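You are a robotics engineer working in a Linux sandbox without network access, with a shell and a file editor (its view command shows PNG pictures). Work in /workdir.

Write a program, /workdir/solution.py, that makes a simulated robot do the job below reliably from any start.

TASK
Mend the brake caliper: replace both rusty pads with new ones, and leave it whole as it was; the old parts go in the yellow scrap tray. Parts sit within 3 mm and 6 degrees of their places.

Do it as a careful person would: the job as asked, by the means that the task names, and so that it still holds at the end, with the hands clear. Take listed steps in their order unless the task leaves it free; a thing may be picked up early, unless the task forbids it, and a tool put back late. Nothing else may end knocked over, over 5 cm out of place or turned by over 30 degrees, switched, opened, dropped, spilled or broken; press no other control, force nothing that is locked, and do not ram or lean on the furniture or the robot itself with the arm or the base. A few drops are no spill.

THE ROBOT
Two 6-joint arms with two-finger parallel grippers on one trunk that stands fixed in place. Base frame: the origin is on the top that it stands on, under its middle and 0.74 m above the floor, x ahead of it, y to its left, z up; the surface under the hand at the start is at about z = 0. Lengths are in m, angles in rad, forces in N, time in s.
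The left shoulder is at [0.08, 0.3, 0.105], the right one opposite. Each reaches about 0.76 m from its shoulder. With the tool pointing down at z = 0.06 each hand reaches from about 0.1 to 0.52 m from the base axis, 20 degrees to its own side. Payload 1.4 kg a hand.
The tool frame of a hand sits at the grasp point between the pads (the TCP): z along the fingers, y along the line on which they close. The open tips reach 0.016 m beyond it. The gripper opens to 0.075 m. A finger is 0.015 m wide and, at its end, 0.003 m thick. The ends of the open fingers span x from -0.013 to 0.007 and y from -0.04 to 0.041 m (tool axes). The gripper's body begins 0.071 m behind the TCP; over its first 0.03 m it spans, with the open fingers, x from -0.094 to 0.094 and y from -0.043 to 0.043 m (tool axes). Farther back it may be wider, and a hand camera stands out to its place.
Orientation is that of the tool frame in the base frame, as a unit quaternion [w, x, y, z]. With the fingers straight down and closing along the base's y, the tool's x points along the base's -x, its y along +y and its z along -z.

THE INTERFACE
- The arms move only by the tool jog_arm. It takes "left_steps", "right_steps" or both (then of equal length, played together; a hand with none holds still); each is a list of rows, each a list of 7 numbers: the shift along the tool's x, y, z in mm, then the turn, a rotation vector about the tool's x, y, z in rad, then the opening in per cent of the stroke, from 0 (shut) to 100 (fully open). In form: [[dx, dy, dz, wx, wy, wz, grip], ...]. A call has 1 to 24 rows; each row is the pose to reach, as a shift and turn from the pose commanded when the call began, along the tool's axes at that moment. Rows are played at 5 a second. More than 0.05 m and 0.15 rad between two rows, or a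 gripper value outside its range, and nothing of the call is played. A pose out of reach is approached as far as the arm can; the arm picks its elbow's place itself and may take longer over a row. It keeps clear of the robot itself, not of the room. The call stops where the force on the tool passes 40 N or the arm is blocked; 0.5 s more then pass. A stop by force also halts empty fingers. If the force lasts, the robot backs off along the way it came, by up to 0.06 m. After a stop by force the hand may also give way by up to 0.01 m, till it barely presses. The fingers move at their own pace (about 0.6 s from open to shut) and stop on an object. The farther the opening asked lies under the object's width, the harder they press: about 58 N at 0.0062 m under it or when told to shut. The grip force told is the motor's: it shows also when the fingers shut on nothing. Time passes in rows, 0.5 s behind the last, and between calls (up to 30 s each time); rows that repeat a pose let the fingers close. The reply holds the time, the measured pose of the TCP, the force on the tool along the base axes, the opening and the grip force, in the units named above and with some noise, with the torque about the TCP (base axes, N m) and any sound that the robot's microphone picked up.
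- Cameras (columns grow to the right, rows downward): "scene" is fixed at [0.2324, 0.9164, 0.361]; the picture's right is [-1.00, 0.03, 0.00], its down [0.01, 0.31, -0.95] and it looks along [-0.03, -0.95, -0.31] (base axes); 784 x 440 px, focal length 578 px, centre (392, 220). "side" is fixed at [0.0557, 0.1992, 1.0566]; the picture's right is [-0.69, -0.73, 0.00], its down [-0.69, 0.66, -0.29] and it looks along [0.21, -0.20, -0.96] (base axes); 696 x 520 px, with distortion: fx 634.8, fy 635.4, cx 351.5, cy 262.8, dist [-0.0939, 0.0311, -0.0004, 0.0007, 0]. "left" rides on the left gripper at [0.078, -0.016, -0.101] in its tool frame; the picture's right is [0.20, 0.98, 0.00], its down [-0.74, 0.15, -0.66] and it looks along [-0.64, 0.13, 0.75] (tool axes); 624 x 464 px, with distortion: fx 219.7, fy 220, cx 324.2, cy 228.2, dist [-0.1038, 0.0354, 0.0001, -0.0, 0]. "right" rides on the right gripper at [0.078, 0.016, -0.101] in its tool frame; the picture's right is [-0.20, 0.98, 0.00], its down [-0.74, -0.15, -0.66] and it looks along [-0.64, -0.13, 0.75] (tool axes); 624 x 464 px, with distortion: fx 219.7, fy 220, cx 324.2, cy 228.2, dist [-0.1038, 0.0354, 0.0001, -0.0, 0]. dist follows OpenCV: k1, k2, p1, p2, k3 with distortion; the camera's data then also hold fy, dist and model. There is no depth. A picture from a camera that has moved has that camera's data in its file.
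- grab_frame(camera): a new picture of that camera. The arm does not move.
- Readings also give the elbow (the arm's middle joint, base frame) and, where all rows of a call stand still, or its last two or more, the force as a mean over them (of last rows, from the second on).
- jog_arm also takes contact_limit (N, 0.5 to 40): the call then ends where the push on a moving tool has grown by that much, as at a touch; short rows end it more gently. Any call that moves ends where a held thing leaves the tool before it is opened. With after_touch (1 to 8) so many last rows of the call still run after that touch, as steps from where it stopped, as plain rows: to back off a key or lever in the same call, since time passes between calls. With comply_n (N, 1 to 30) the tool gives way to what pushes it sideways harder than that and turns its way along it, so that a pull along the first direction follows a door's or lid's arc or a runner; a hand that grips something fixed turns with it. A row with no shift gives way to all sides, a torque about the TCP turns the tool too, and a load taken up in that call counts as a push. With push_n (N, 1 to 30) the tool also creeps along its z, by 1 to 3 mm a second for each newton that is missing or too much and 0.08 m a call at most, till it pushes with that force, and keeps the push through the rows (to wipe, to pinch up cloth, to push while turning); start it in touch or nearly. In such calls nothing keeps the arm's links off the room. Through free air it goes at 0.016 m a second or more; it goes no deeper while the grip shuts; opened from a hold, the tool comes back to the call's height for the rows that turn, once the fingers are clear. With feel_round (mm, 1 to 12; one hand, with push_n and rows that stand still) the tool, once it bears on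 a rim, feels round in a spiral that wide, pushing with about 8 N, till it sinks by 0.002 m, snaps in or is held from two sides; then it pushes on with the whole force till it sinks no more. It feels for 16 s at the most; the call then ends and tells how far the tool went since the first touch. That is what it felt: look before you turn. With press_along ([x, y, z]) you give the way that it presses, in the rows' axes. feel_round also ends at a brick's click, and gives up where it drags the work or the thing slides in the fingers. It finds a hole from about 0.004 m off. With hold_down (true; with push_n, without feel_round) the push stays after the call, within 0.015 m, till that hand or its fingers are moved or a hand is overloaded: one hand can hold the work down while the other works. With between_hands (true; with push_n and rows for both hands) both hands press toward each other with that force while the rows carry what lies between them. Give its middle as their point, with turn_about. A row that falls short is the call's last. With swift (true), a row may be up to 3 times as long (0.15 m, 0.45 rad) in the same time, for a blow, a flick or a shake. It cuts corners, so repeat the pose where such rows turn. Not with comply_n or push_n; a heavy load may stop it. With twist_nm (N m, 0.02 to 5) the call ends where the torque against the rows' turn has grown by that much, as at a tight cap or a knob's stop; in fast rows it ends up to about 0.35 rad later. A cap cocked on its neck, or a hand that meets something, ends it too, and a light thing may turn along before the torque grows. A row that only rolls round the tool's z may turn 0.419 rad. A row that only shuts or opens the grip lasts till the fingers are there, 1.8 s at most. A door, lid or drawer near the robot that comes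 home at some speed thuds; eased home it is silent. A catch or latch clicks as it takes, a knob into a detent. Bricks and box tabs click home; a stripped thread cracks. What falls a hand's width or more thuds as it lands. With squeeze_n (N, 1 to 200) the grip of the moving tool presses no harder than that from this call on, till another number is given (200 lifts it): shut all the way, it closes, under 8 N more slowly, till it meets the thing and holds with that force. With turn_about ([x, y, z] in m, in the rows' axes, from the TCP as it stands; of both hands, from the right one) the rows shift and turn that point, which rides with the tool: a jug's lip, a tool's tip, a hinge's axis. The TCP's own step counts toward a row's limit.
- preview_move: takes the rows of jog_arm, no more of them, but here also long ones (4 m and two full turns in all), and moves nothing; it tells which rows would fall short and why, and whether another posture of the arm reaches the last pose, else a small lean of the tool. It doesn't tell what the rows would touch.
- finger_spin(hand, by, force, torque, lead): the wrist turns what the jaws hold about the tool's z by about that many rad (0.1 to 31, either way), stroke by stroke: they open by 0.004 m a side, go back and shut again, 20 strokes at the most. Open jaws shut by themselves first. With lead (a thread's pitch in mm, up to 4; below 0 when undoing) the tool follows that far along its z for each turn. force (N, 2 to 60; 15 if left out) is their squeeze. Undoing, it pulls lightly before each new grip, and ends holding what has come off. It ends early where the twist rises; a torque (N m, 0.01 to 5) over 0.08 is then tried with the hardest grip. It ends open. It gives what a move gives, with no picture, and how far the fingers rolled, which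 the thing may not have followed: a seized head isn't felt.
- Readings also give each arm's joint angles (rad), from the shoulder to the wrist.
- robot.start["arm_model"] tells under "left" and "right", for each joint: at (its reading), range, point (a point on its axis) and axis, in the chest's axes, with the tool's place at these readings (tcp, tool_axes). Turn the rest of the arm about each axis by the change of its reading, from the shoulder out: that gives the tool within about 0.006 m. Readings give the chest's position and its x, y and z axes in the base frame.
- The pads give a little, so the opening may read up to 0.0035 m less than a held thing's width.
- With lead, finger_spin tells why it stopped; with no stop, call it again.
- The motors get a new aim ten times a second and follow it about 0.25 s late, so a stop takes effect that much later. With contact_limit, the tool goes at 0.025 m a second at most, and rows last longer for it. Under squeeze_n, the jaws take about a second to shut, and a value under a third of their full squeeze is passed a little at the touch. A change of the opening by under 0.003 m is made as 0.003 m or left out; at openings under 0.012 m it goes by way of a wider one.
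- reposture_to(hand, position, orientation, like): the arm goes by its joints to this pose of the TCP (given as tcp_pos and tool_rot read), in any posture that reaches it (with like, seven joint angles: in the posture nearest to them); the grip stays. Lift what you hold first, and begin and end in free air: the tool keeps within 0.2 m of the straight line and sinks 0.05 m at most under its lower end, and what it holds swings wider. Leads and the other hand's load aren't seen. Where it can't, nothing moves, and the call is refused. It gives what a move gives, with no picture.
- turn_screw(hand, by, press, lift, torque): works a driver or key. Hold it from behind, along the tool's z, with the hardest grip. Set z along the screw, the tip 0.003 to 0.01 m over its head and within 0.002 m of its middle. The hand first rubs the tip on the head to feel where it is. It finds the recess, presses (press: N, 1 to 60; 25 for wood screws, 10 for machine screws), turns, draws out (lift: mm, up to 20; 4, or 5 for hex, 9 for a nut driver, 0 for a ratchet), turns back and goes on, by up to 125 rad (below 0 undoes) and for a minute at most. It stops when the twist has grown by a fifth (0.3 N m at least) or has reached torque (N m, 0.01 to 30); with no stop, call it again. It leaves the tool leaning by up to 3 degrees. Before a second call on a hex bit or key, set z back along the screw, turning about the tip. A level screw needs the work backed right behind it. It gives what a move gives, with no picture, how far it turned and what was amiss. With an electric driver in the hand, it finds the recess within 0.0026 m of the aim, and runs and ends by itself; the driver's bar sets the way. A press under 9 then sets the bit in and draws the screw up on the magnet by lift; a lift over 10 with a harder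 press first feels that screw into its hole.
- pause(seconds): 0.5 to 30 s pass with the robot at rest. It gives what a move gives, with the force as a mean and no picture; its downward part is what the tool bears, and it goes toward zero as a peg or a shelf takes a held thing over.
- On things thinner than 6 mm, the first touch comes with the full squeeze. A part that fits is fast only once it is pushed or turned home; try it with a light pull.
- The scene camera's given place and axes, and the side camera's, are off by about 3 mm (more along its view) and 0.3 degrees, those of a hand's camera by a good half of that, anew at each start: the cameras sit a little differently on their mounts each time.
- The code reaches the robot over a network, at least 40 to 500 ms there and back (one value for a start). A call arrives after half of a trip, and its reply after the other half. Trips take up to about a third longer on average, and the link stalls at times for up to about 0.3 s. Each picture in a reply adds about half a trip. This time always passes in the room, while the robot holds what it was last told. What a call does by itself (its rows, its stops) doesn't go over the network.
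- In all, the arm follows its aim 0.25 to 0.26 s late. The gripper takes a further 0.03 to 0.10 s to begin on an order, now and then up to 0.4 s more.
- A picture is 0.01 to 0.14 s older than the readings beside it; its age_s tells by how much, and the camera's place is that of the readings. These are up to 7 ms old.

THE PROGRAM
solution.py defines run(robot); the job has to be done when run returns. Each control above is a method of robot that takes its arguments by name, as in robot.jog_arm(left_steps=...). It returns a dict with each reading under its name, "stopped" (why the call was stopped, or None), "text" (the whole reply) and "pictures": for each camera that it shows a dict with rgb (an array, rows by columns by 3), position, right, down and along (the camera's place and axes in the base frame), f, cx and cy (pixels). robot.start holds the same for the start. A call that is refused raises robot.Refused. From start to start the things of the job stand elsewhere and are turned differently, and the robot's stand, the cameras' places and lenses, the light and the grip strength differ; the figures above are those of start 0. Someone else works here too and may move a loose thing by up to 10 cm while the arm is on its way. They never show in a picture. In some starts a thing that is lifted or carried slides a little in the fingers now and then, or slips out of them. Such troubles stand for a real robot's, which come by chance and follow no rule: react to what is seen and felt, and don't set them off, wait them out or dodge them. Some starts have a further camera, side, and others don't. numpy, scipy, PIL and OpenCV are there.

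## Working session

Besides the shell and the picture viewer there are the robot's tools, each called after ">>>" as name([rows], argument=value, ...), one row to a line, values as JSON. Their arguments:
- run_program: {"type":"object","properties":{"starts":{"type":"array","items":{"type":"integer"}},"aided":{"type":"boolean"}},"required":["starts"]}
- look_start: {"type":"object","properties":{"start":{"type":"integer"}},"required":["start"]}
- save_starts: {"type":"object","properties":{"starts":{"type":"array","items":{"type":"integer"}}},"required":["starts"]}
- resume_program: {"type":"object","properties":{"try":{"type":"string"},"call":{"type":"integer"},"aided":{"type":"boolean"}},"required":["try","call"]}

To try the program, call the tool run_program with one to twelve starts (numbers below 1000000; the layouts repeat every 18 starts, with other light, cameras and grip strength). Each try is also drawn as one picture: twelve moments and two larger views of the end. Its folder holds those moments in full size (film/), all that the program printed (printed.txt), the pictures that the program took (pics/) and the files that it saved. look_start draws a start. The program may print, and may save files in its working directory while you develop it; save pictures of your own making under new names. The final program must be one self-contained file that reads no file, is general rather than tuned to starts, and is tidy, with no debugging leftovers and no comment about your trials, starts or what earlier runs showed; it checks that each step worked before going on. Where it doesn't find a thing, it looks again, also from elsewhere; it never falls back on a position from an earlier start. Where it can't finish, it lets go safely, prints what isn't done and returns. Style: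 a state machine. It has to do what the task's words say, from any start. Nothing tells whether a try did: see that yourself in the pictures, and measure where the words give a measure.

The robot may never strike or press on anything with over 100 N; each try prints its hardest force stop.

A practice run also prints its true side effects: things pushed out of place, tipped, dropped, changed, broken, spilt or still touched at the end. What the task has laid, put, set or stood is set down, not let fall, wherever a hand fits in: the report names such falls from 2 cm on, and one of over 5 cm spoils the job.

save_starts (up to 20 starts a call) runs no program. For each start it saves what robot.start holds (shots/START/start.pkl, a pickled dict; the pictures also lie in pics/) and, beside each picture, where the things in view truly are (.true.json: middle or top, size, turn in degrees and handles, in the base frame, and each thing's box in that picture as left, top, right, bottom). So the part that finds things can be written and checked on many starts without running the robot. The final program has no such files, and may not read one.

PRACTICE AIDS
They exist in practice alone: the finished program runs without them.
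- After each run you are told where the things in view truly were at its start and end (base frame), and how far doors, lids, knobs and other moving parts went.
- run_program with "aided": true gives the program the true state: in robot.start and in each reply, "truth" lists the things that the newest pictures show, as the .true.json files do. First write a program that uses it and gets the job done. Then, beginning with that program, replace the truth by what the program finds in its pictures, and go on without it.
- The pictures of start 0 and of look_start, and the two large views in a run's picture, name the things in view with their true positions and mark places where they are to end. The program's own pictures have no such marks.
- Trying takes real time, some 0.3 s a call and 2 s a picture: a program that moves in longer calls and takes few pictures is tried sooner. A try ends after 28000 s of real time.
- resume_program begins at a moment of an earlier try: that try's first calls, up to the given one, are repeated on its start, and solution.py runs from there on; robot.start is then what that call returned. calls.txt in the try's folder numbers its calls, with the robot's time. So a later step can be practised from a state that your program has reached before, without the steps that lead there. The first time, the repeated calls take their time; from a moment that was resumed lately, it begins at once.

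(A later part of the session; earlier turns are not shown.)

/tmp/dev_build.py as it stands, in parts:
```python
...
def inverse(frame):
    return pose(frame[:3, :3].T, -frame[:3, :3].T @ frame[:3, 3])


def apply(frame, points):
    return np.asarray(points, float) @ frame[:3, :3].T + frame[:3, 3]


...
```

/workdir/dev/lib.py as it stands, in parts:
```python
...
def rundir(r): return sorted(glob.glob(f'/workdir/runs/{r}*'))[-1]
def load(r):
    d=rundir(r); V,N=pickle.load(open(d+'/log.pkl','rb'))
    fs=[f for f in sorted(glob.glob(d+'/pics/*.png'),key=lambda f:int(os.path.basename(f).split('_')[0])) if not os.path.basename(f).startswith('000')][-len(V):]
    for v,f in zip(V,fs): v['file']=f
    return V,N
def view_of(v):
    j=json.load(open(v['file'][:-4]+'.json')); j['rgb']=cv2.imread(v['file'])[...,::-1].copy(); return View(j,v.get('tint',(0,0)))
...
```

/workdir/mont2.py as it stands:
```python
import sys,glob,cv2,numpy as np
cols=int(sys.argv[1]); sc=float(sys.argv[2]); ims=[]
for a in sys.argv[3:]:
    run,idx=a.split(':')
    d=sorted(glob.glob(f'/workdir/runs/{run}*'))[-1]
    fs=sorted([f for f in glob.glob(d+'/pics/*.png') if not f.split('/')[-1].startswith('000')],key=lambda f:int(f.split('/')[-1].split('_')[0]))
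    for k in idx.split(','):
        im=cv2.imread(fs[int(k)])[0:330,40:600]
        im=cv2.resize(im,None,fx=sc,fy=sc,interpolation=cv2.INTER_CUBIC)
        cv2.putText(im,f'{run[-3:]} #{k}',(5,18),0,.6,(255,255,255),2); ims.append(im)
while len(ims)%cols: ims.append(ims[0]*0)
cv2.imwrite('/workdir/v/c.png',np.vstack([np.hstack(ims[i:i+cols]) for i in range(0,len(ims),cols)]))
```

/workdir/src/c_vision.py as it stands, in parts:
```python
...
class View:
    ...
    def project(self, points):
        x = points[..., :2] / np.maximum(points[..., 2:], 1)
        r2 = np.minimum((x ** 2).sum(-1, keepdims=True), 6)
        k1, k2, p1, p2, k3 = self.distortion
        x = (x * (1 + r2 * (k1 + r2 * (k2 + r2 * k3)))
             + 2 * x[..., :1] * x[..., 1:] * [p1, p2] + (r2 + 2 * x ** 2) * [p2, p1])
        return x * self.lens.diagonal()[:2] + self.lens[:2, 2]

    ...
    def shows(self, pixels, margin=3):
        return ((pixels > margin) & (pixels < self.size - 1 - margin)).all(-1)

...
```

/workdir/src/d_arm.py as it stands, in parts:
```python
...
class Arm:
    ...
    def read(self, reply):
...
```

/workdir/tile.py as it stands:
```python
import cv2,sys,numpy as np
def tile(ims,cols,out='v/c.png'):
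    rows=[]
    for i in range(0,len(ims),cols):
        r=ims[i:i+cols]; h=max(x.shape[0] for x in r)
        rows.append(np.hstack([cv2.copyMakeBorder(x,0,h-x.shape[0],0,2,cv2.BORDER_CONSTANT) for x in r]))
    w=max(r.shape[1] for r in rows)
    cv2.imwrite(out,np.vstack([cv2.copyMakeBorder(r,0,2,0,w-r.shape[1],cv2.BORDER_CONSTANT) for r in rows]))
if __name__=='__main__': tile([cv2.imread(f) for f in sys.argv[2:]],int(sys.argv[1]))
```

```bash
cd /workdir; for d in runs/044*; do echo "== $d"; grep -E '^#####|^found|^TROUBLE|^grasp spring|^stopover|^spot|TEXT' $d/out.txt | cut -c1-135 | uniq | awk '{k=$1 $2 $3 $4; c[k]++; if (c[k]<=4 || $1!="TROUBLE") print}' | head -64; done | grep -v 'TROUBLE dropped'
```

```text
== runs/044_start200
stopover left 25 16.4 0 16.4 57.27
grasp spring 49.4 [-0.5 -0.6 0.7 -0.1 0.1 -0.1]
spot [185.  10.] 45.0 1.0
##### DROP [0.6 1.4 114.0 -0.2 -0.1 -0.0]
##### LANDED [([0, 1, 87], -90.0, 0)]
found spring ajar [353.3 -60.6 80.4 0.6 -0.5 -3.3] [([0, 1, 87], -90.0, 0)]
stopover left 25 16.4 0 16.4 56.49
grasp spring 49.4 [-0.6 0.6 0.6 0.2 0.3 0.1]
spot [185.  10.] 45.0 1.0
##### PHASE DONE 0
grasp spring 49.6 [-0.2 -0.9 -0.4 -0.1 -0.1 -0.1]
##### DROP [-158.0 60.0 118.8 2.9 0.8 44.1]
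##### LANDED [([-151, 68, 6], -68.0, 0)]
found spring table [206.5 12.6 0.0 -0.0 -0.0 18.7] [([-151, 68, 6], -68.0, 0)]
grasp spring 49.6 [-0.1 -0.2 -0.3 0.0 -0.2 -0.1]
##### PHASE DONE 1
stopover left 25 16.4 0 15.45 57.13
grasp spring 49.4 [-0.6 -0.5 0.3 -0.3 -0.1 -0.3]
spot [185.  10.] 15.0 1.0
##### DROP [-43.9 15.2 113.1 1.5 -0.1 3.4]
##### LANDED [([-51, 19, 89], -72.0, 32)]
found spring fallen [306.9 -39.2 82.7 13.7 -30.8 11.4] [([-51, 19, 89], -72.0, 32)]
stopover right 15.7 16.4 0 16.4 57.15
grasp spring 13.4 [0.6 -0.2 -1.0 -0.3 -0.5 -0.1]
spot [185.  10.] 45.0 1.0
##### PHASE DONE 2
grasp spring 49.6 [0.2 -1.4 0.2 0.0 0.2 0.3]
##### DROP [-169.1 57.6 113.3 1.8 0.7 48.7]
##### LANDED [([-171, 59, 6], -42.0, 0)]
found spring table [185.6 3.5 0.0 -0.0 0.0 45.4] [([-171, 59, 6], -42.0, 0)]
grasp spring 49.6 [-0.3 -1.4 -0.7 -0.5 -0.3 0.1]
##### PHASE DONE 3
stopover left 25 16.4 0 15.73 57.23
grasp spring 49.4 [0.1 -0.0 0.3 -0.1 -0.0 -0.2]
spot [185.  10.] 30.0 1.0
##### DROP [-79.4 28.3 112.7 3.4 -0.0 13.5]
##### LANDED [([-192, 157, 6], 20.0, 180)]
found spring table [169.8 105.5 13.0 -145.3 106.3 0.0] []
##### PHASE DONE 4
stopover left 19.4 3.16 2 3.16 61.64
grasp spring 19.7 [0.2 -0.3 -0.6 0.1 0.1 -0.0]
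spot [140. 100.] -90.0 -1.0
##### DROP [-223.5 151.8 129.1 -130.1 123.9 -0.2]
##### LANDED [([-256, 92, 6], 88.0, 180)]
found spring table [102.9 42.4 13.0 -179.8 7.7 0.0] [([-256, 92, 6], 88.0, 180)]
stopover right 6.63 4.51 2 4.51 54.87
grasp spring 19.5 [-0.1 2.0 0.4 0.3 0.1 0.1]
spot [127.37 -58.13] -150.0 0.37
found spring table [168.8 -79.7 0.0 0.0 0.0 -134.6] [([-183, -26, 6], 139.0, 0)]
stopover right 16.4 16.4 0 16.4 47.78
grasp spring 13.6 [0.5 -0.8 -0.3 -0.0 0.1 -0.1]
spot [ 125. -110.] -30.0 1.0
grasp spring 49.6 [-0.5 -1.1 -0.3 0.1 0.1 -0.3]
##### PHASE DONE 5
stopover left 25 16.4 0 15.78 56.64
grasp spring 49.4 [0.0 -0.5 0.6 -0.2 -0.2 -0.2]
spot [185.  10.] 15.0 1.0
##### DROP [-134.5 51.0 113.6 1.6 -0.2 13.8]
== runs/044_start202
stopover left 25 18.21 0 18.21 41.47
grasp spring 49.5 [0.6 -0.7 0.1 -0.2 0.2 -0.0]
spot [185. -80.] 30.0 1.0
##### DROP [-30.4 -72.2 116.1 1.8 0.7 11.5]
##### LANDED [([-137, -269, 6], 15.0, 0)]
found spring fallen [185.7 56.8 38.1 61.5 -4.6 7.5] [([-137, -269, 6], 15.0, 0)]
TROUBLE there is no way to take the spring [([-137, -269, 6], 15.0, 0)]
TROUBLE the spring is not to be found [([-137, -269, 6], 15.0, 0)]
found spring fallen [367.8 348.8 33.0 111.6 -48.8 -15.8] [([-137, -269, 6], 15.0, 0)]
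stopover left 5.06 4.51 2 4.51 67.38
TROUBLE the spring is not where it was [([-137, -269, 6], 15.0, 0)]
TEXT right hand out of reach, approached as far as the arm can: row 13 (row 13: the arm would meet the robot's body; short by 0.005 m a
TROUBLE the spring is not to be found [([-137, -269, 6], 15.0, 0)]
== runs/044_start204
stopover left 25 18.21 0 18.21 41.7
grasp spring 49.7 [-0.3 -0.0 -0.3 -0.2 0.1 0.3]
TROUBLE the spring is not in the fingers as it was [([1, 1, 88], -90.0, 2)]
spot [200. 190.] 105.0 1.0
TROUBLE something slipped out of the left hand [([1, 1, 87], -90.0, 0)]
found spring ajar [357.9 102.0 80.8 0.3 0.3 -0.1] [([1, 1, 87], -90.0, 0)]
stopover left 25 18.21 0 18.21 41.77
grasp spring 49.7 [0.4 0.6 -0.4 -0.2 0.1 0.0]
spot [200. 190.] -45.0 1.0
##### PHASE DONE 0
grasp spring 49.7 [0.1 -0.6 0.1 0.1 -0.1 -0.2]
##### DROP [-59.6 32.5 115.9 1.2 -0.4 -17.0]
##### LANDED [([-149, 101, 6], 139.0, 0)]
found spring table [206.9 200.8 0.0 0.0 0.0 49.6] [([-149, 101, 6], 139.0, 0)]
stopover left 18.21 18.21 0 16.57 40.5
grasp spring 13.6 [0.1 0.2 0.3 0.0 -0.0 -0.5]
spot [185. 205.] 0.0 1.0
grasp spring 49.7 [0.1 -0.4 -0.2 -0.4 0.1 -0.2]
##### PHASE DONE 1
stopover left 25 18.21 0 18.21 41.04
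grasp spring 49.7 [-0.3 -0.0 -0.4 0.2 0.0 -0.1]
spot [200. 190.] 90.0 1.0
##### DROP [-47.3 27.6 115.2 4.7 1.8 26.2]
##### LANDED [([-51, 29, 88], 140.0, 46)]
found spring fallen [310.4 126.1 82.4 -45.1 -13.6 45.2] [([-51, 29, 88], 140.0, 46)]
stopover left 16.65 18.21 0 16.89 41.67
grasp spring 49.7 [0.7 0.0 -0.1 -0.2 0.4 -0.1]
spot [200. 190.] 105.0 1.0
##### PHASE DONE 2
grasp spring 49.7 [0.4 -0.4 -0.2 0.2 -0.2 0.0]
##### DROP [-89.9 55.1 113.9 6.5 3.4 60.9]
##### LANDED [([-81, 42, 13], 165.0, 12)]
found spring table [279.4 139.1 0.0 -0.0 0.0 71.3] [([-81, 42, 13], 165.0, 12)]
TROUBLE there is no way to take the spring [([-81, 42, 13], 165.0, 12)]
found spring table [279.4 139.1 0.0 -0.0 0.0 70.9] [([-81, 42, 13], 165.0, 12)]
TROUBLE there is no way to take the spring [([-81, 42, 13], 165.0, 12)]
found spring table [279.3 138.5 0.0 -0.0 0.0 69.7] [([-81, 42, 13], 165.0, 12)]
TROUBLE there is no way to take the spring [([-81, 42, 13], 165.0, 12)]
found spring table [279.3 138.6 0.0 -0.0 0.0 70.3] [([-81, 42, 13], 165.0, 12)]
TROUBLE there is no way to take the spring [([-81, 42, 13], 165.0, 12)]
found spring table [279.7 138.5 0.0 -0.0 -0.0 69.7] [([-81, 42, 13], 165.0, 12)]
found spring table [278.9 139.0 0.0 -0.0 -0.0 69.6] [([-81, 42, 13], 165.0, 12)]
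found spring table [278.1 140.0 0.0 -0.0 -0.0 71.4] [([-81, 42, 13], 165.0, 12)]
found spring table [278.0 139.5 0.0 -0.0 -0.0 70.1] [([-81, 42, 13], 165.0, 12)]
found spring fallen [273.1 143.9 8.7 1.2 -4.6 73.5] [([-81, 42, 13], 165.0, 12)]
stopover left 10.17 18.21 0 16.74 47.78
grasp spring 13.8 [0.8 -0.2 0.0 -0.2 -0.2 0.0]
stopover left 25 12.43 0 12.0 40.5
spot [185. 205.] 90.0 1.0
== runs/044_start205
stopover left 25 18.21 0 17.31 62.75
grasp spring 49.6 [-0.2 -0.7 -0.2 -0.0 0.1 -0.2]
spot [170. 100.] 120.0 1.0
##### DROP [-141.5 -39.7 114.4 8.4 2.7 94.8]
##### LANDED [([-153, -126, 13], -143.0, 165)]
found spring fallen [196.3 28.0 19.8 72.5 147.8 -11.2] [([-153, -126, 13], -143.0, 165)]
stopover left 7.31 3.16 2 3.16 47.06
grasp spring 19.6 [-0.7 -0.2 -0.3 -0.1 -0.0 -0.1]
spot [140.  70.] -105.0 -1.0
##### PHASE DONE 0
stopover right 3.42 4.51 2 4.51 34.37
grasp spring 19.6 [0.1 0.5 -0.8 -0.2 -0.2 0.2]
spot [194.4  166.54] -75.0 0.37
##### DROP [-208.5 -60.5 126.1 -103.5 114.3 -22.6]
##### LANDED [([-177, -52, 25], -34.0, 90)]
TROUBLE the spring is not to be found [([-177, -52, 25], -34.0, 90)]
== runs/044_start209
stopover left 25 18.21 0 15.55 43.79
grasp spring 49.8 [-0.1 -0.6 -1.0 0.2 -0.0 0.2]
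spot [155. -35.] 15.0 1.0
##### DROP [-79.7 -44.4 114.5 1.3 0.1 7.1]
##### LANDED [([-165, -41, 6], -80.0, 180)]
found spring table [152.6 11.1 13.0 179.2 17.0 0.0] [([-165, -41, 6], -80.0, 180)]
##### PHASE DONE 0
stopover left 7.21 4.51 2 4.51 38.1
grasp spring 19.8 [0.4 -0.1 -0.2 -0.0 -0.2 0.2]
spot [131.87  87.37] -120.0 0.37
spot [140.  10.] 15.0 -1.0
##### DROP [-177.6 -40.4 131.3 -178.6 -21.3 -0.3]
##### LANDED [([-178, -37, 6], -77.0, 180)]
found spring table [138.5 14.6 13.0 -178.6 -22.2 0.0] [([-178, -37, 6], -77.0, 180)]
stopover left 6.45 4.51 2 4.51 38.1
grasp spring 19.8 [-0.8 -1.6 0.2 -0.5 0.1 -0.4]
spot [131.87  87.37] -120.0 0.37
spot [140.  10.] 30.0 -1.0
stopover left 7.18 4.51 2 4.51 38.1
TROUBLE the left hand was stopped: stopped in row 1 (left hand): the force on the tool passed its limit at 40 N (the readings are from 
stopover left 7.21 4.51 2 4.51 38.1
grasp spring 19.8 [-0.4 0.1 -0.9 -0.2 0.1 -0.4]
spot [131.87  87.37] -120.0 0.37
spot [140. -20.] 30.0 -1.0
stopover left 7.19 4.51 2 4.51 38.1
grasp spring 19.8 [-0.5 -0.3 -0.6 -0.2 0.2 -0.2]
spot [131.87  87.37] -120.0 0.37
spot [140. -20.] 15.0 -1.0
stopover left 7.19 4.51 2 4.51 38.1
grasp spring 19.8 [0.3 0.5 -0.4 -0.1 -0.1 0.1]
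spot [131.87  87.37] -120.0 0.37
spot [140. -20.] 30.0 -1.0
stopover left 7.2 4.51 2 4.51 38.1
grasp spring 19.8 [-0.7 -0.5 -0.7 -0.0 -0.0 -0.1]
spot [131.87  87.37] -120.0 0.37
spot [140. -20.] 30.0 -1.0
stopover left 7.19 4.51 2 4.51 38.1
grasp spring 19.8 [-0.6 -1.0 -0.5 -0.2 0.2 -0.3]
spot [131.87  87.37] -120.0 0.37
spot [140. -20.] 30.0 -1.0
stopover left 7.2 4.51 2 4.51 38.1
grasp spring 19.8 [0.8 -0.5 -0.5 -0.4 -0.0 0.2]
spot [131.87  87.37] -120.0 0.37
spot [140. -20.] 15.0 -1.0
stopover left 7.2 4.51 2 4.51 38.1
grasp spring 19.8 [0.5 -0.3 -0.6 -0.1 -0.1 -0.1]
stopover left 25 7.11 0 7.11 38.1
spot [131.87  87.37] -120.0 0.37
spot [97.37 48.13] 150.0 0.37
TEXT left hand out of reach, approached as far as the arm can: row 18 (row 18: joint 4 at its end (1 is at the shoulder); short by 0.01
== runs/044_start213
stopover left 25 18.21 0 18.21 39.18
grasp spring 49.7 [0.5 -0.5 0.1 -0.2 0.0 -0.5]
spot [200. 250.] 120.0 1.0
##### DROP [-155.2 95.4 115.3 -0.2 0.1 119.0]
##### LANDED [([-148, 96, 6], -2.0, 0)]
found spring table [207.4 251.4 0.0 -0.0 -0.0 88.8] [([-148, 96, 6], -2.0, 0)]
##### PHASE DONE 0
stopover left 16.42 16.4 0 16.4 54.77
grasp spring 13.7 [0.2 0.1 -0.1 -0.1 0.1 -0.0]
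spot [155. 115.] 90.0 1.0
##### DROP [-160.9 69.4 117.4 1.8 -1.5 87.7]
##### LANDED [([-175, 170, 6], -53.0, 0)]
found spring table [181.0 325.5 0.0 0.0 -0.0 37.9] [([-175, 170, 6], -53.0, 0)]
stopover left 10.25 18.21 0 15.28 39.61
TEXT left hand out of reach, approached as far as the arm can: row 5 (row 5: the arm would meet the robot's body; short by 0.01 m and 0
TEXT left hand out of reach, approached as far as the arm can: row 1 (row 1: the arm would meet the robot's body; short by 0.006 m and 
TEXT left hand out of reach, approached as far as the arm can: row 1 (row 1: the arm would meet the robot's body; short by 0.007 m and 
TEXT left hand out of reach, approached as far as the arm can: row 1 (row 1: the arm would meet the robot's body; short by 0.011 m and 
TEXT left hand out of reach, approached as far as the arm can: row 1 (row 1: the arm would meet the robot's body; short by 0.01 m and 0
TROUBLE the hand does not get down to the spring [([-175, 170, 6], -53.0, 0)]
stopover left 8.26 17.04 0 13.37 39.37
TROUBLE the hand does not get down to the spring [([-175, 170, 6], -53.0, 0)]
stopover left 5.7 17.17 0 13.5 39.36
TROUBLE the hand does not get down to the spring [([-175, 170, 6], -53.0, 0)]
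stopover left 2.67 18.21 0 15.34 39.36
stopover left 1.38 17.18 0 13.51 39.36
TROUBLE the hand does not get down to the spring [([-175, 170, 6], -53.0, 0)]
stopover left 2.25 18.21 0 15.35 39.36
stopover left 0.6 17.14 0 13.46 39.36
stopover left 2.37 18.21 0 15.35 39.38
stopover left 0.35 17.15 0 13.48 39.38
stopover left 2.52 18.21 0 15.36 39.4
stopover left 0.23 17.14 0 13.46 39.4
stopover left 2.6 18.21 0 15.37 39.44
stopover left 0.16 17.13 0 13.46 39.44
stopover left 2.54 18.21 0 15.37 39.43
stopover left 0.12 17.11 0 13.44 39.43
grasp spring 49.7 [-1.0 1.7 -0.0 0.6 0.2 -0.6]
stopover left 25 17.14 0 13.27 39.41
spot [200. 250.] 150.0 1.0
```

```bash
cd /workdir && grep -n -B14 -A3 'passed its limit' runs/044_start209/out.txt | grep -v guess | cut -c1-150; cat > dev/x4.py <<'EOF'
exec(open('/workdir/dev/lib.py').read())
for r,P,first in (('044_start202',(123,-169,6),0),('044_start205',(183,98,25),0)):
    V,N=load(r); L=open(rundir(r)+'/out.txt').read().split('\n')
    k=max(i for i,l in enumerate(L) if l.startswith('##### LANDED')); first=next(int(re.match(r'  #(\d+)',l).group(1)) for l in L[k:] if re.match(r'  #\d+',l))
    out=[]
    for i in range(first,min(len(V),first+40)):
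        v=V[i]; view=view_of(v); p=apply(inverse(v['camera']),P); px=view.project(p)
        if p[2]>0 and view.shows(px): out.append((i,v['side'][0],px.round().astype(int).tolist(),round(np.linalg.norm(p))))
    print(r,first,len(V),out)
EOF
python dev/x4.py
```

```text
285-  #38 n79 caliper q0.59 n477 l0.82 [-0.8 -1.1 1.7 -0.1 -0.1 -0.1] BAD
286-  #38 n80 caliper q0.57 n468 l0.83 [-0.6 -1.2 1.6 -0.2 -0.1 -0.0] 
287-  #38 n81 spring q0.71 n203 l0.56 [-1.1 0.7 -0.1 -0.0 -0.0 0.6] 
288-== take spring 0 338.1
289-stopover left 7.18 4.51 2 4.51 38.1
290-  #39 n82 caliper q0.64 n630 l0.78 [-0.4 -0.6 0.8 -0.1 -0.0 0.1] BAD
291-  #39 n83 caliper q0.63 n627 l0.78 [-0.3 -0.6 0.7 -0.1 -0.0 0.1] 
292-  #39 n84 spring q0.86 n215 l0.57 [-0.9 2.0 -0.0 0.0 -0.0 -0.5] 
293-  #40 n85 caliper q0.66 n573 l0.77 [0.2 0.3 0.4 0.1 -0.0 0.0] BAD
294-  #40 n86 caliper q0.66 n575 l0.77 [0.1 0.3 0.3 0.0 -0.0 0.0] 
295-  #40 n87 spring q0.73 n201 l0.50 [-0.2 -0.4 0.6 -0.1 0.1 0.2] 
296-  #41 n88 caliper q0.51 n356 l0.76 [0.3 0.1 0.8 0.1 -0.2 0.0] BAD
297-  #41 n89 caliper q0.51 n350 l0.76 [0.2 0.2 0.7 0.0 -0.1 0.1] BAD
298-  #41 n90 spring q0.79 n148 l0.50 [3.2 -5.8 0.5 -0.1 -0.0 2.8] 
299:TROUBLE the left hand was stopped: stopped in row 1 (left hand): the force on the tool passed its limit at 40 N (the readings are from after the s
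300-== regroup spring 0 368.3
301-== take spring 0 369.4
302-stopover left 7.21 4.51 2 4.51 38.1
044_start202 29 127 [(29, 'l', [194, 156], 416), (30, 'l', [82, 134], 509), (31, 'l', [276, 205], 461), (32, 'l', [193, 202], 539), (33, 'l', [112, 17], 343), (35, 'l', [241, 165], 391), (36, 'l', [217, 172], 431), (37, 'l', [194, 157], 419), (38, 'l', [70, 120], 501), (39, 'l', [277, 204], 462), (40, 'l', [193, 202], 537), (41, 'l', [109, 15], 343), (43, 'l', [240, 164], 391), (44, 'l', [206, 157], 408), (45, 'l', [96, 51], 376), (46, 'l', [113, 87], 395), (47, 'l', [180, 181], 498), (51, 'r', [373, 92], 231), (67, 'l', [194, 154], 417), (68, 'l', [33, 98], 497)]
044_start205 41 131 [(41, 'l', [352, 138], 296), (43, 'l', [360, 141], 225), (44, 'l', [486, 148], 282), (45, 'l', [337, 151], 310), (46, 'l', [336, 152], 310), (47, 'l', [295, 140], 305), (49, 'l', [395, 25], 245), (52, 'l', [266, 39], 256), (53, 'l', [108, 108], 292), (57, 'r', [480, 235], 408), (58, 'l', [160, 13], 288), (62, 'l', [170, 32], 291), (71, 'l', [353, 137], 297), (73, 'l', [354, 117], 281), (74, 'l', [231, 62], 277), (75, 'l', [336, 151], 310), (76, 'l', [335, 152], 310), (77, 'l', [295, 139], 305), (79, 'l', [394, 25], 247)]
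```

```bash
cd /workdir && python mont2.py 3 1.05 044_start202:29,33,51,52 044_start205:41,43,44 044_start209:40,41; awk '/#51 /,/#53 /' runs/044_start202/out.txt | cut -c1-150 | head -40
```

```text
  #51 n106 holder q0.78 n477 l0.49 [-0.4 -0.1 -0.7 -0.0 0.1 -0.1] 
discover spring [(0.63, array([400.,  55.,   0.]), 10), (0.63, array([387., 107.,  13.]), 0), (0.63, array([394.,  61.,   0.]), 160)]
   guess ajar False q0.00 n0 l0.00 [257. 103.  88.] [-0. -0.  1.]
   guess ajar False q0.00 n0 l0.00 [257.  99.  89.] [-0.   -0.02  1.  ]
   guess ajar False q0.00 n0 l0.00 [257.  98.  90.] [-0.   -0.17  0.98]
   guess ajar False q0.00 n0 l0.00 [257.  98.  91.] [-0.   -0.31  0.95]
   guess ajar False q0.00 n0 l0.00 [258.  95.  89.] [-0.   -0.02  1.  ]
   guess ajar False q0.00 n0 l0.00 [258.  94.  90.] [-0.   -0.17  0.98]
   guess ajar False q0.00 n0 l0.00 [258.  94.  91.] [-0.   -0.31  0.95]
   guess ajar False q0.00 n0 l0.00 [257. 107.  89.] [-0.    0.02  1.  ]
   guess ajar False q0.00 n0 l0.00 [257. 108.  90.] [-0.    0.17  0.98]
   guess ajar False q0.00 n0 l0.00 [257. 109.  91.] [-0.    0.31  0.95]
   guess ajar False q0.00 n0 l0.00 [257. 111.  89.] [-0.    0.02  1.  ]
   guess ajar False q0.00 n0 l0.00 [257. 112.  90.] [-0.    0.17  0.98]
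   guess ajar False q0.00 n0 l0.00 [257. 113.  91.] [-0.    0.31  0.95]
   guess table False q0.31 n66 l0.96 [400.  57.   7.] [0. 0. 1.]
   guess table False q0.13 n44 l0.72 [381. 113.   6.] [ 0. -0. -1.]
   guess table False q0.38 n56 l0.99 [395.  55.   7.] [0. 0. 1.]
   guess table False q0.17 n55 l0.79 [386. 109.   6.] [ 0. -0. -1.]
   guess table False q0.17 n72 l0.74 [383. 103.   6.] [ 0. -0. -1.]
   guess fallen True q0.25 n50 l0.75 [302. -58.  99.] [-0.84 -0.23 -0.49]
   guess fallen True q0.26 n60 l0.76 [308. -51.  95.] [-0.85  0.27  0.45]
   guess fallen True q0.25 n68 l0.79 [303. -64.  99.] [ 0.97 -0.24  0.01]
   guess fallen True q0.31 n63 l0.77 [298. -61. 102.] [ 0.93  0.26 -0.25]
   guess fallen True q0.30 n68 l0.76 [305. -59. 101.] [-0.95 -0.08 -0.29]
   guess fallen True q0.32 n92 l0.71 [301. -54.  99.] [ 0.79  0.1  -0.6 ]
   guess fallen True q0.35 n73 l0.79 [383.  38.  23.] [-0.83  0.08 -0.55]
   guess fallen True q0.22 n84 l0.81 [400.  45.  25.] [ 0.75  0.26 -0.61]
   guess fallen True q0.25 n80 l0.77 [391.  55.  18.] [0.87 0.03 0.5 ]
   guess fallen True q0.32 n87 l0.79 [380.  47.  24.] [ 0.8  -0.14 -0.58]
   guess fallen True q0.44 n106 l0.81 [383.  65.  19.] [-0.65 -0.34  0.68]
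   guess fallen True q0.48 n102 l0.81 [386.  70.  16.] [0.63 0.2  0.75]
  #52 n107 caliper q0.76 n271 l0.64 [-0.4 -0.1 -0.2 0.0 0.0 -0.1] 
  #52 n108 holder q0.92 n624 l0.15 [0.1 -0.3 0.2 -0.0 0.0 0.1] 
discover spring [(0.74, array([325.,  40.,   0.]), 0), (0.69, array([322.,  37.,   0.]), 170), (0.67, array([325.,  38.,   0.]), 0)]
   guess ajar False q0.00 n0 l0.10 [257. 103.  88.] [-0. -0.  1.]
   guess ajar False q0.00 n0 l0.13 [257.  99.  89.] [-0.   -0.02  1.  ]
   guess ajar False q0.05 n1 l0.08 [258.  98.  90.] [-0.   -0.17  0.98]
   guess ajar False q0.08 n2 l0.07 [257.  98.  91.] [-0.   -0.31  0.95]
   guess ajar False q0.00 n0 l0.11 [257.  95.  89.] [-0.   -0.02  1.  ]
```

View /workdir/v/c.png

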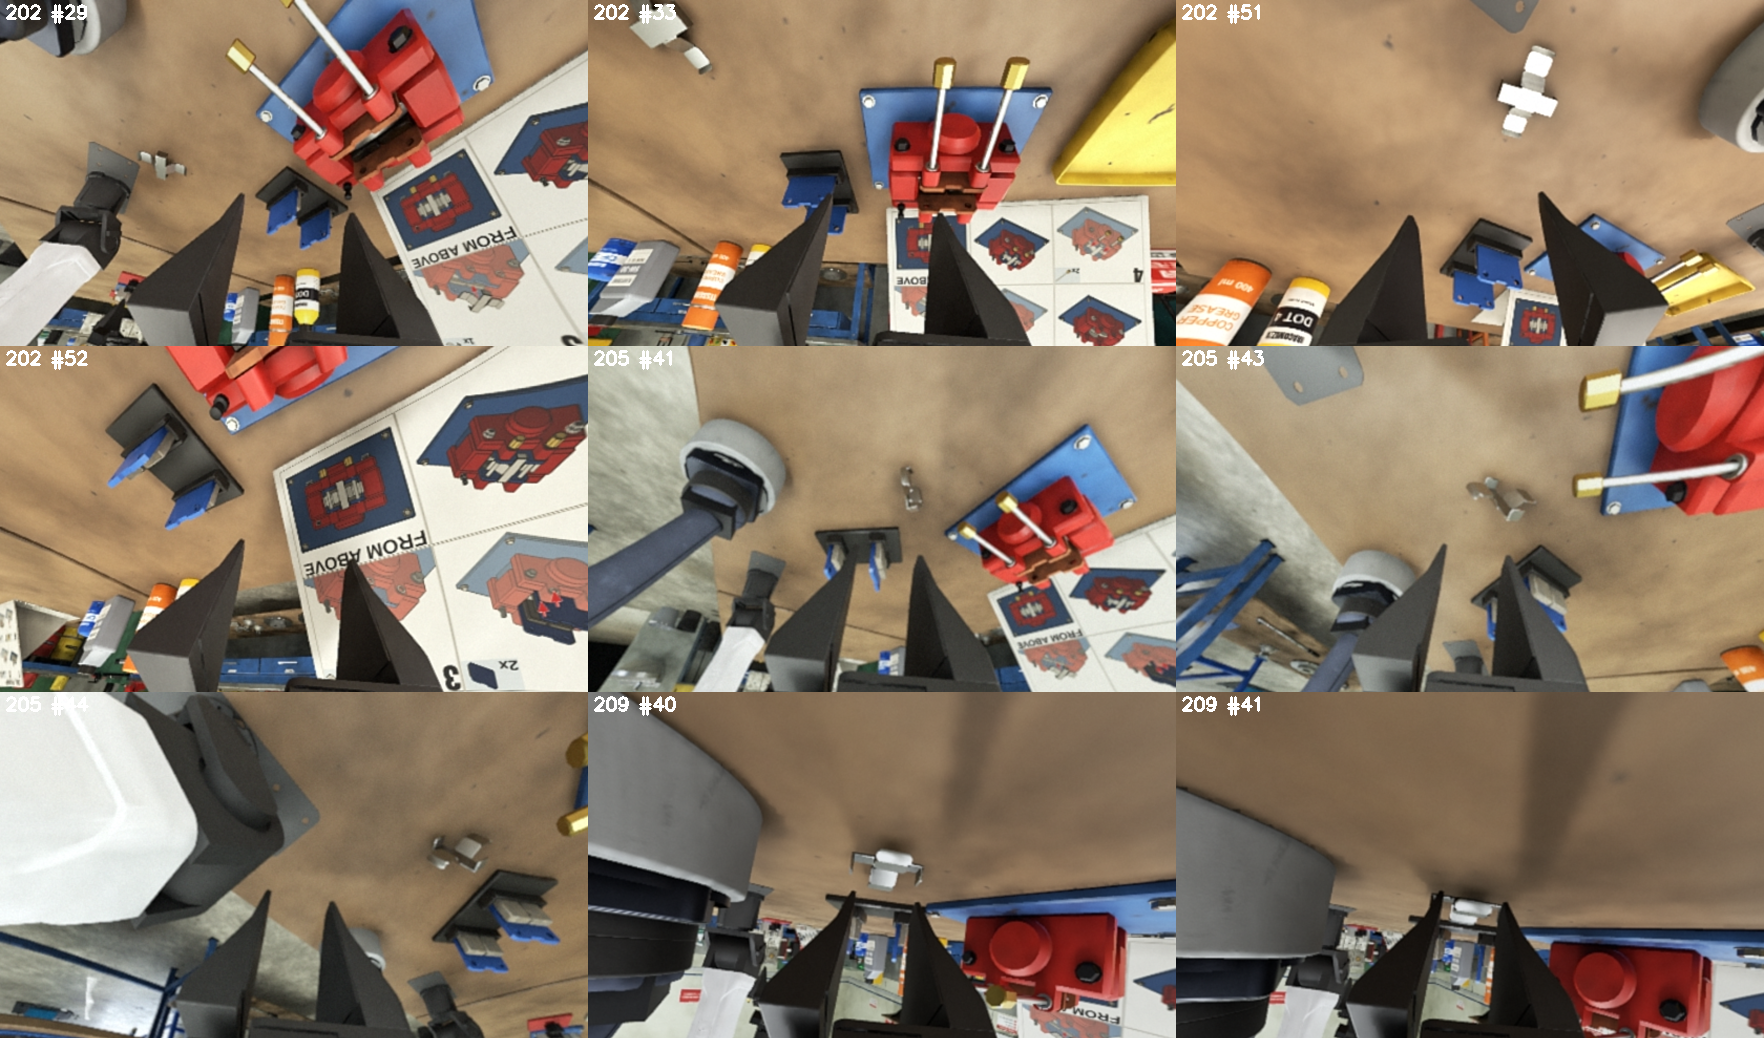

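```bash
cd /workdir; ls; wc -l src/*; cat mk.sh
```

```text
crop.py
dev
dump.py
final_v9.py
mk.sh
mont.py
mont2.py
o.sh
ov.py
ov2.py
pics
runs
s.sh
shots
sol_keep.py
solution.py
src
src_v1
src_v2
src_v3
src_v4
src_v5
src_v6
src_v7
src_v8
src_v9
start0
sub.py
tile.py
v
  103 src/a_geometry.py
  183 src/b_shapes.py
  265 src/c_vision.py
  285 src/d_arm.py
  315 src/e_world.py
  654 src/f_job.py
   38 src/z_debug.py
 1843 total
cd /workdir
if [ "$1" = final ]; then cat src/[a-y]_*.py | grep -v '#D$' > solution.py; else cat src/[a-z]_*.py > solution.py; fi
python -m pyflakes solution.py 2>/dev/null; python -c "import ast;ast.parse(open('/workdir/solution.py').read())"
```

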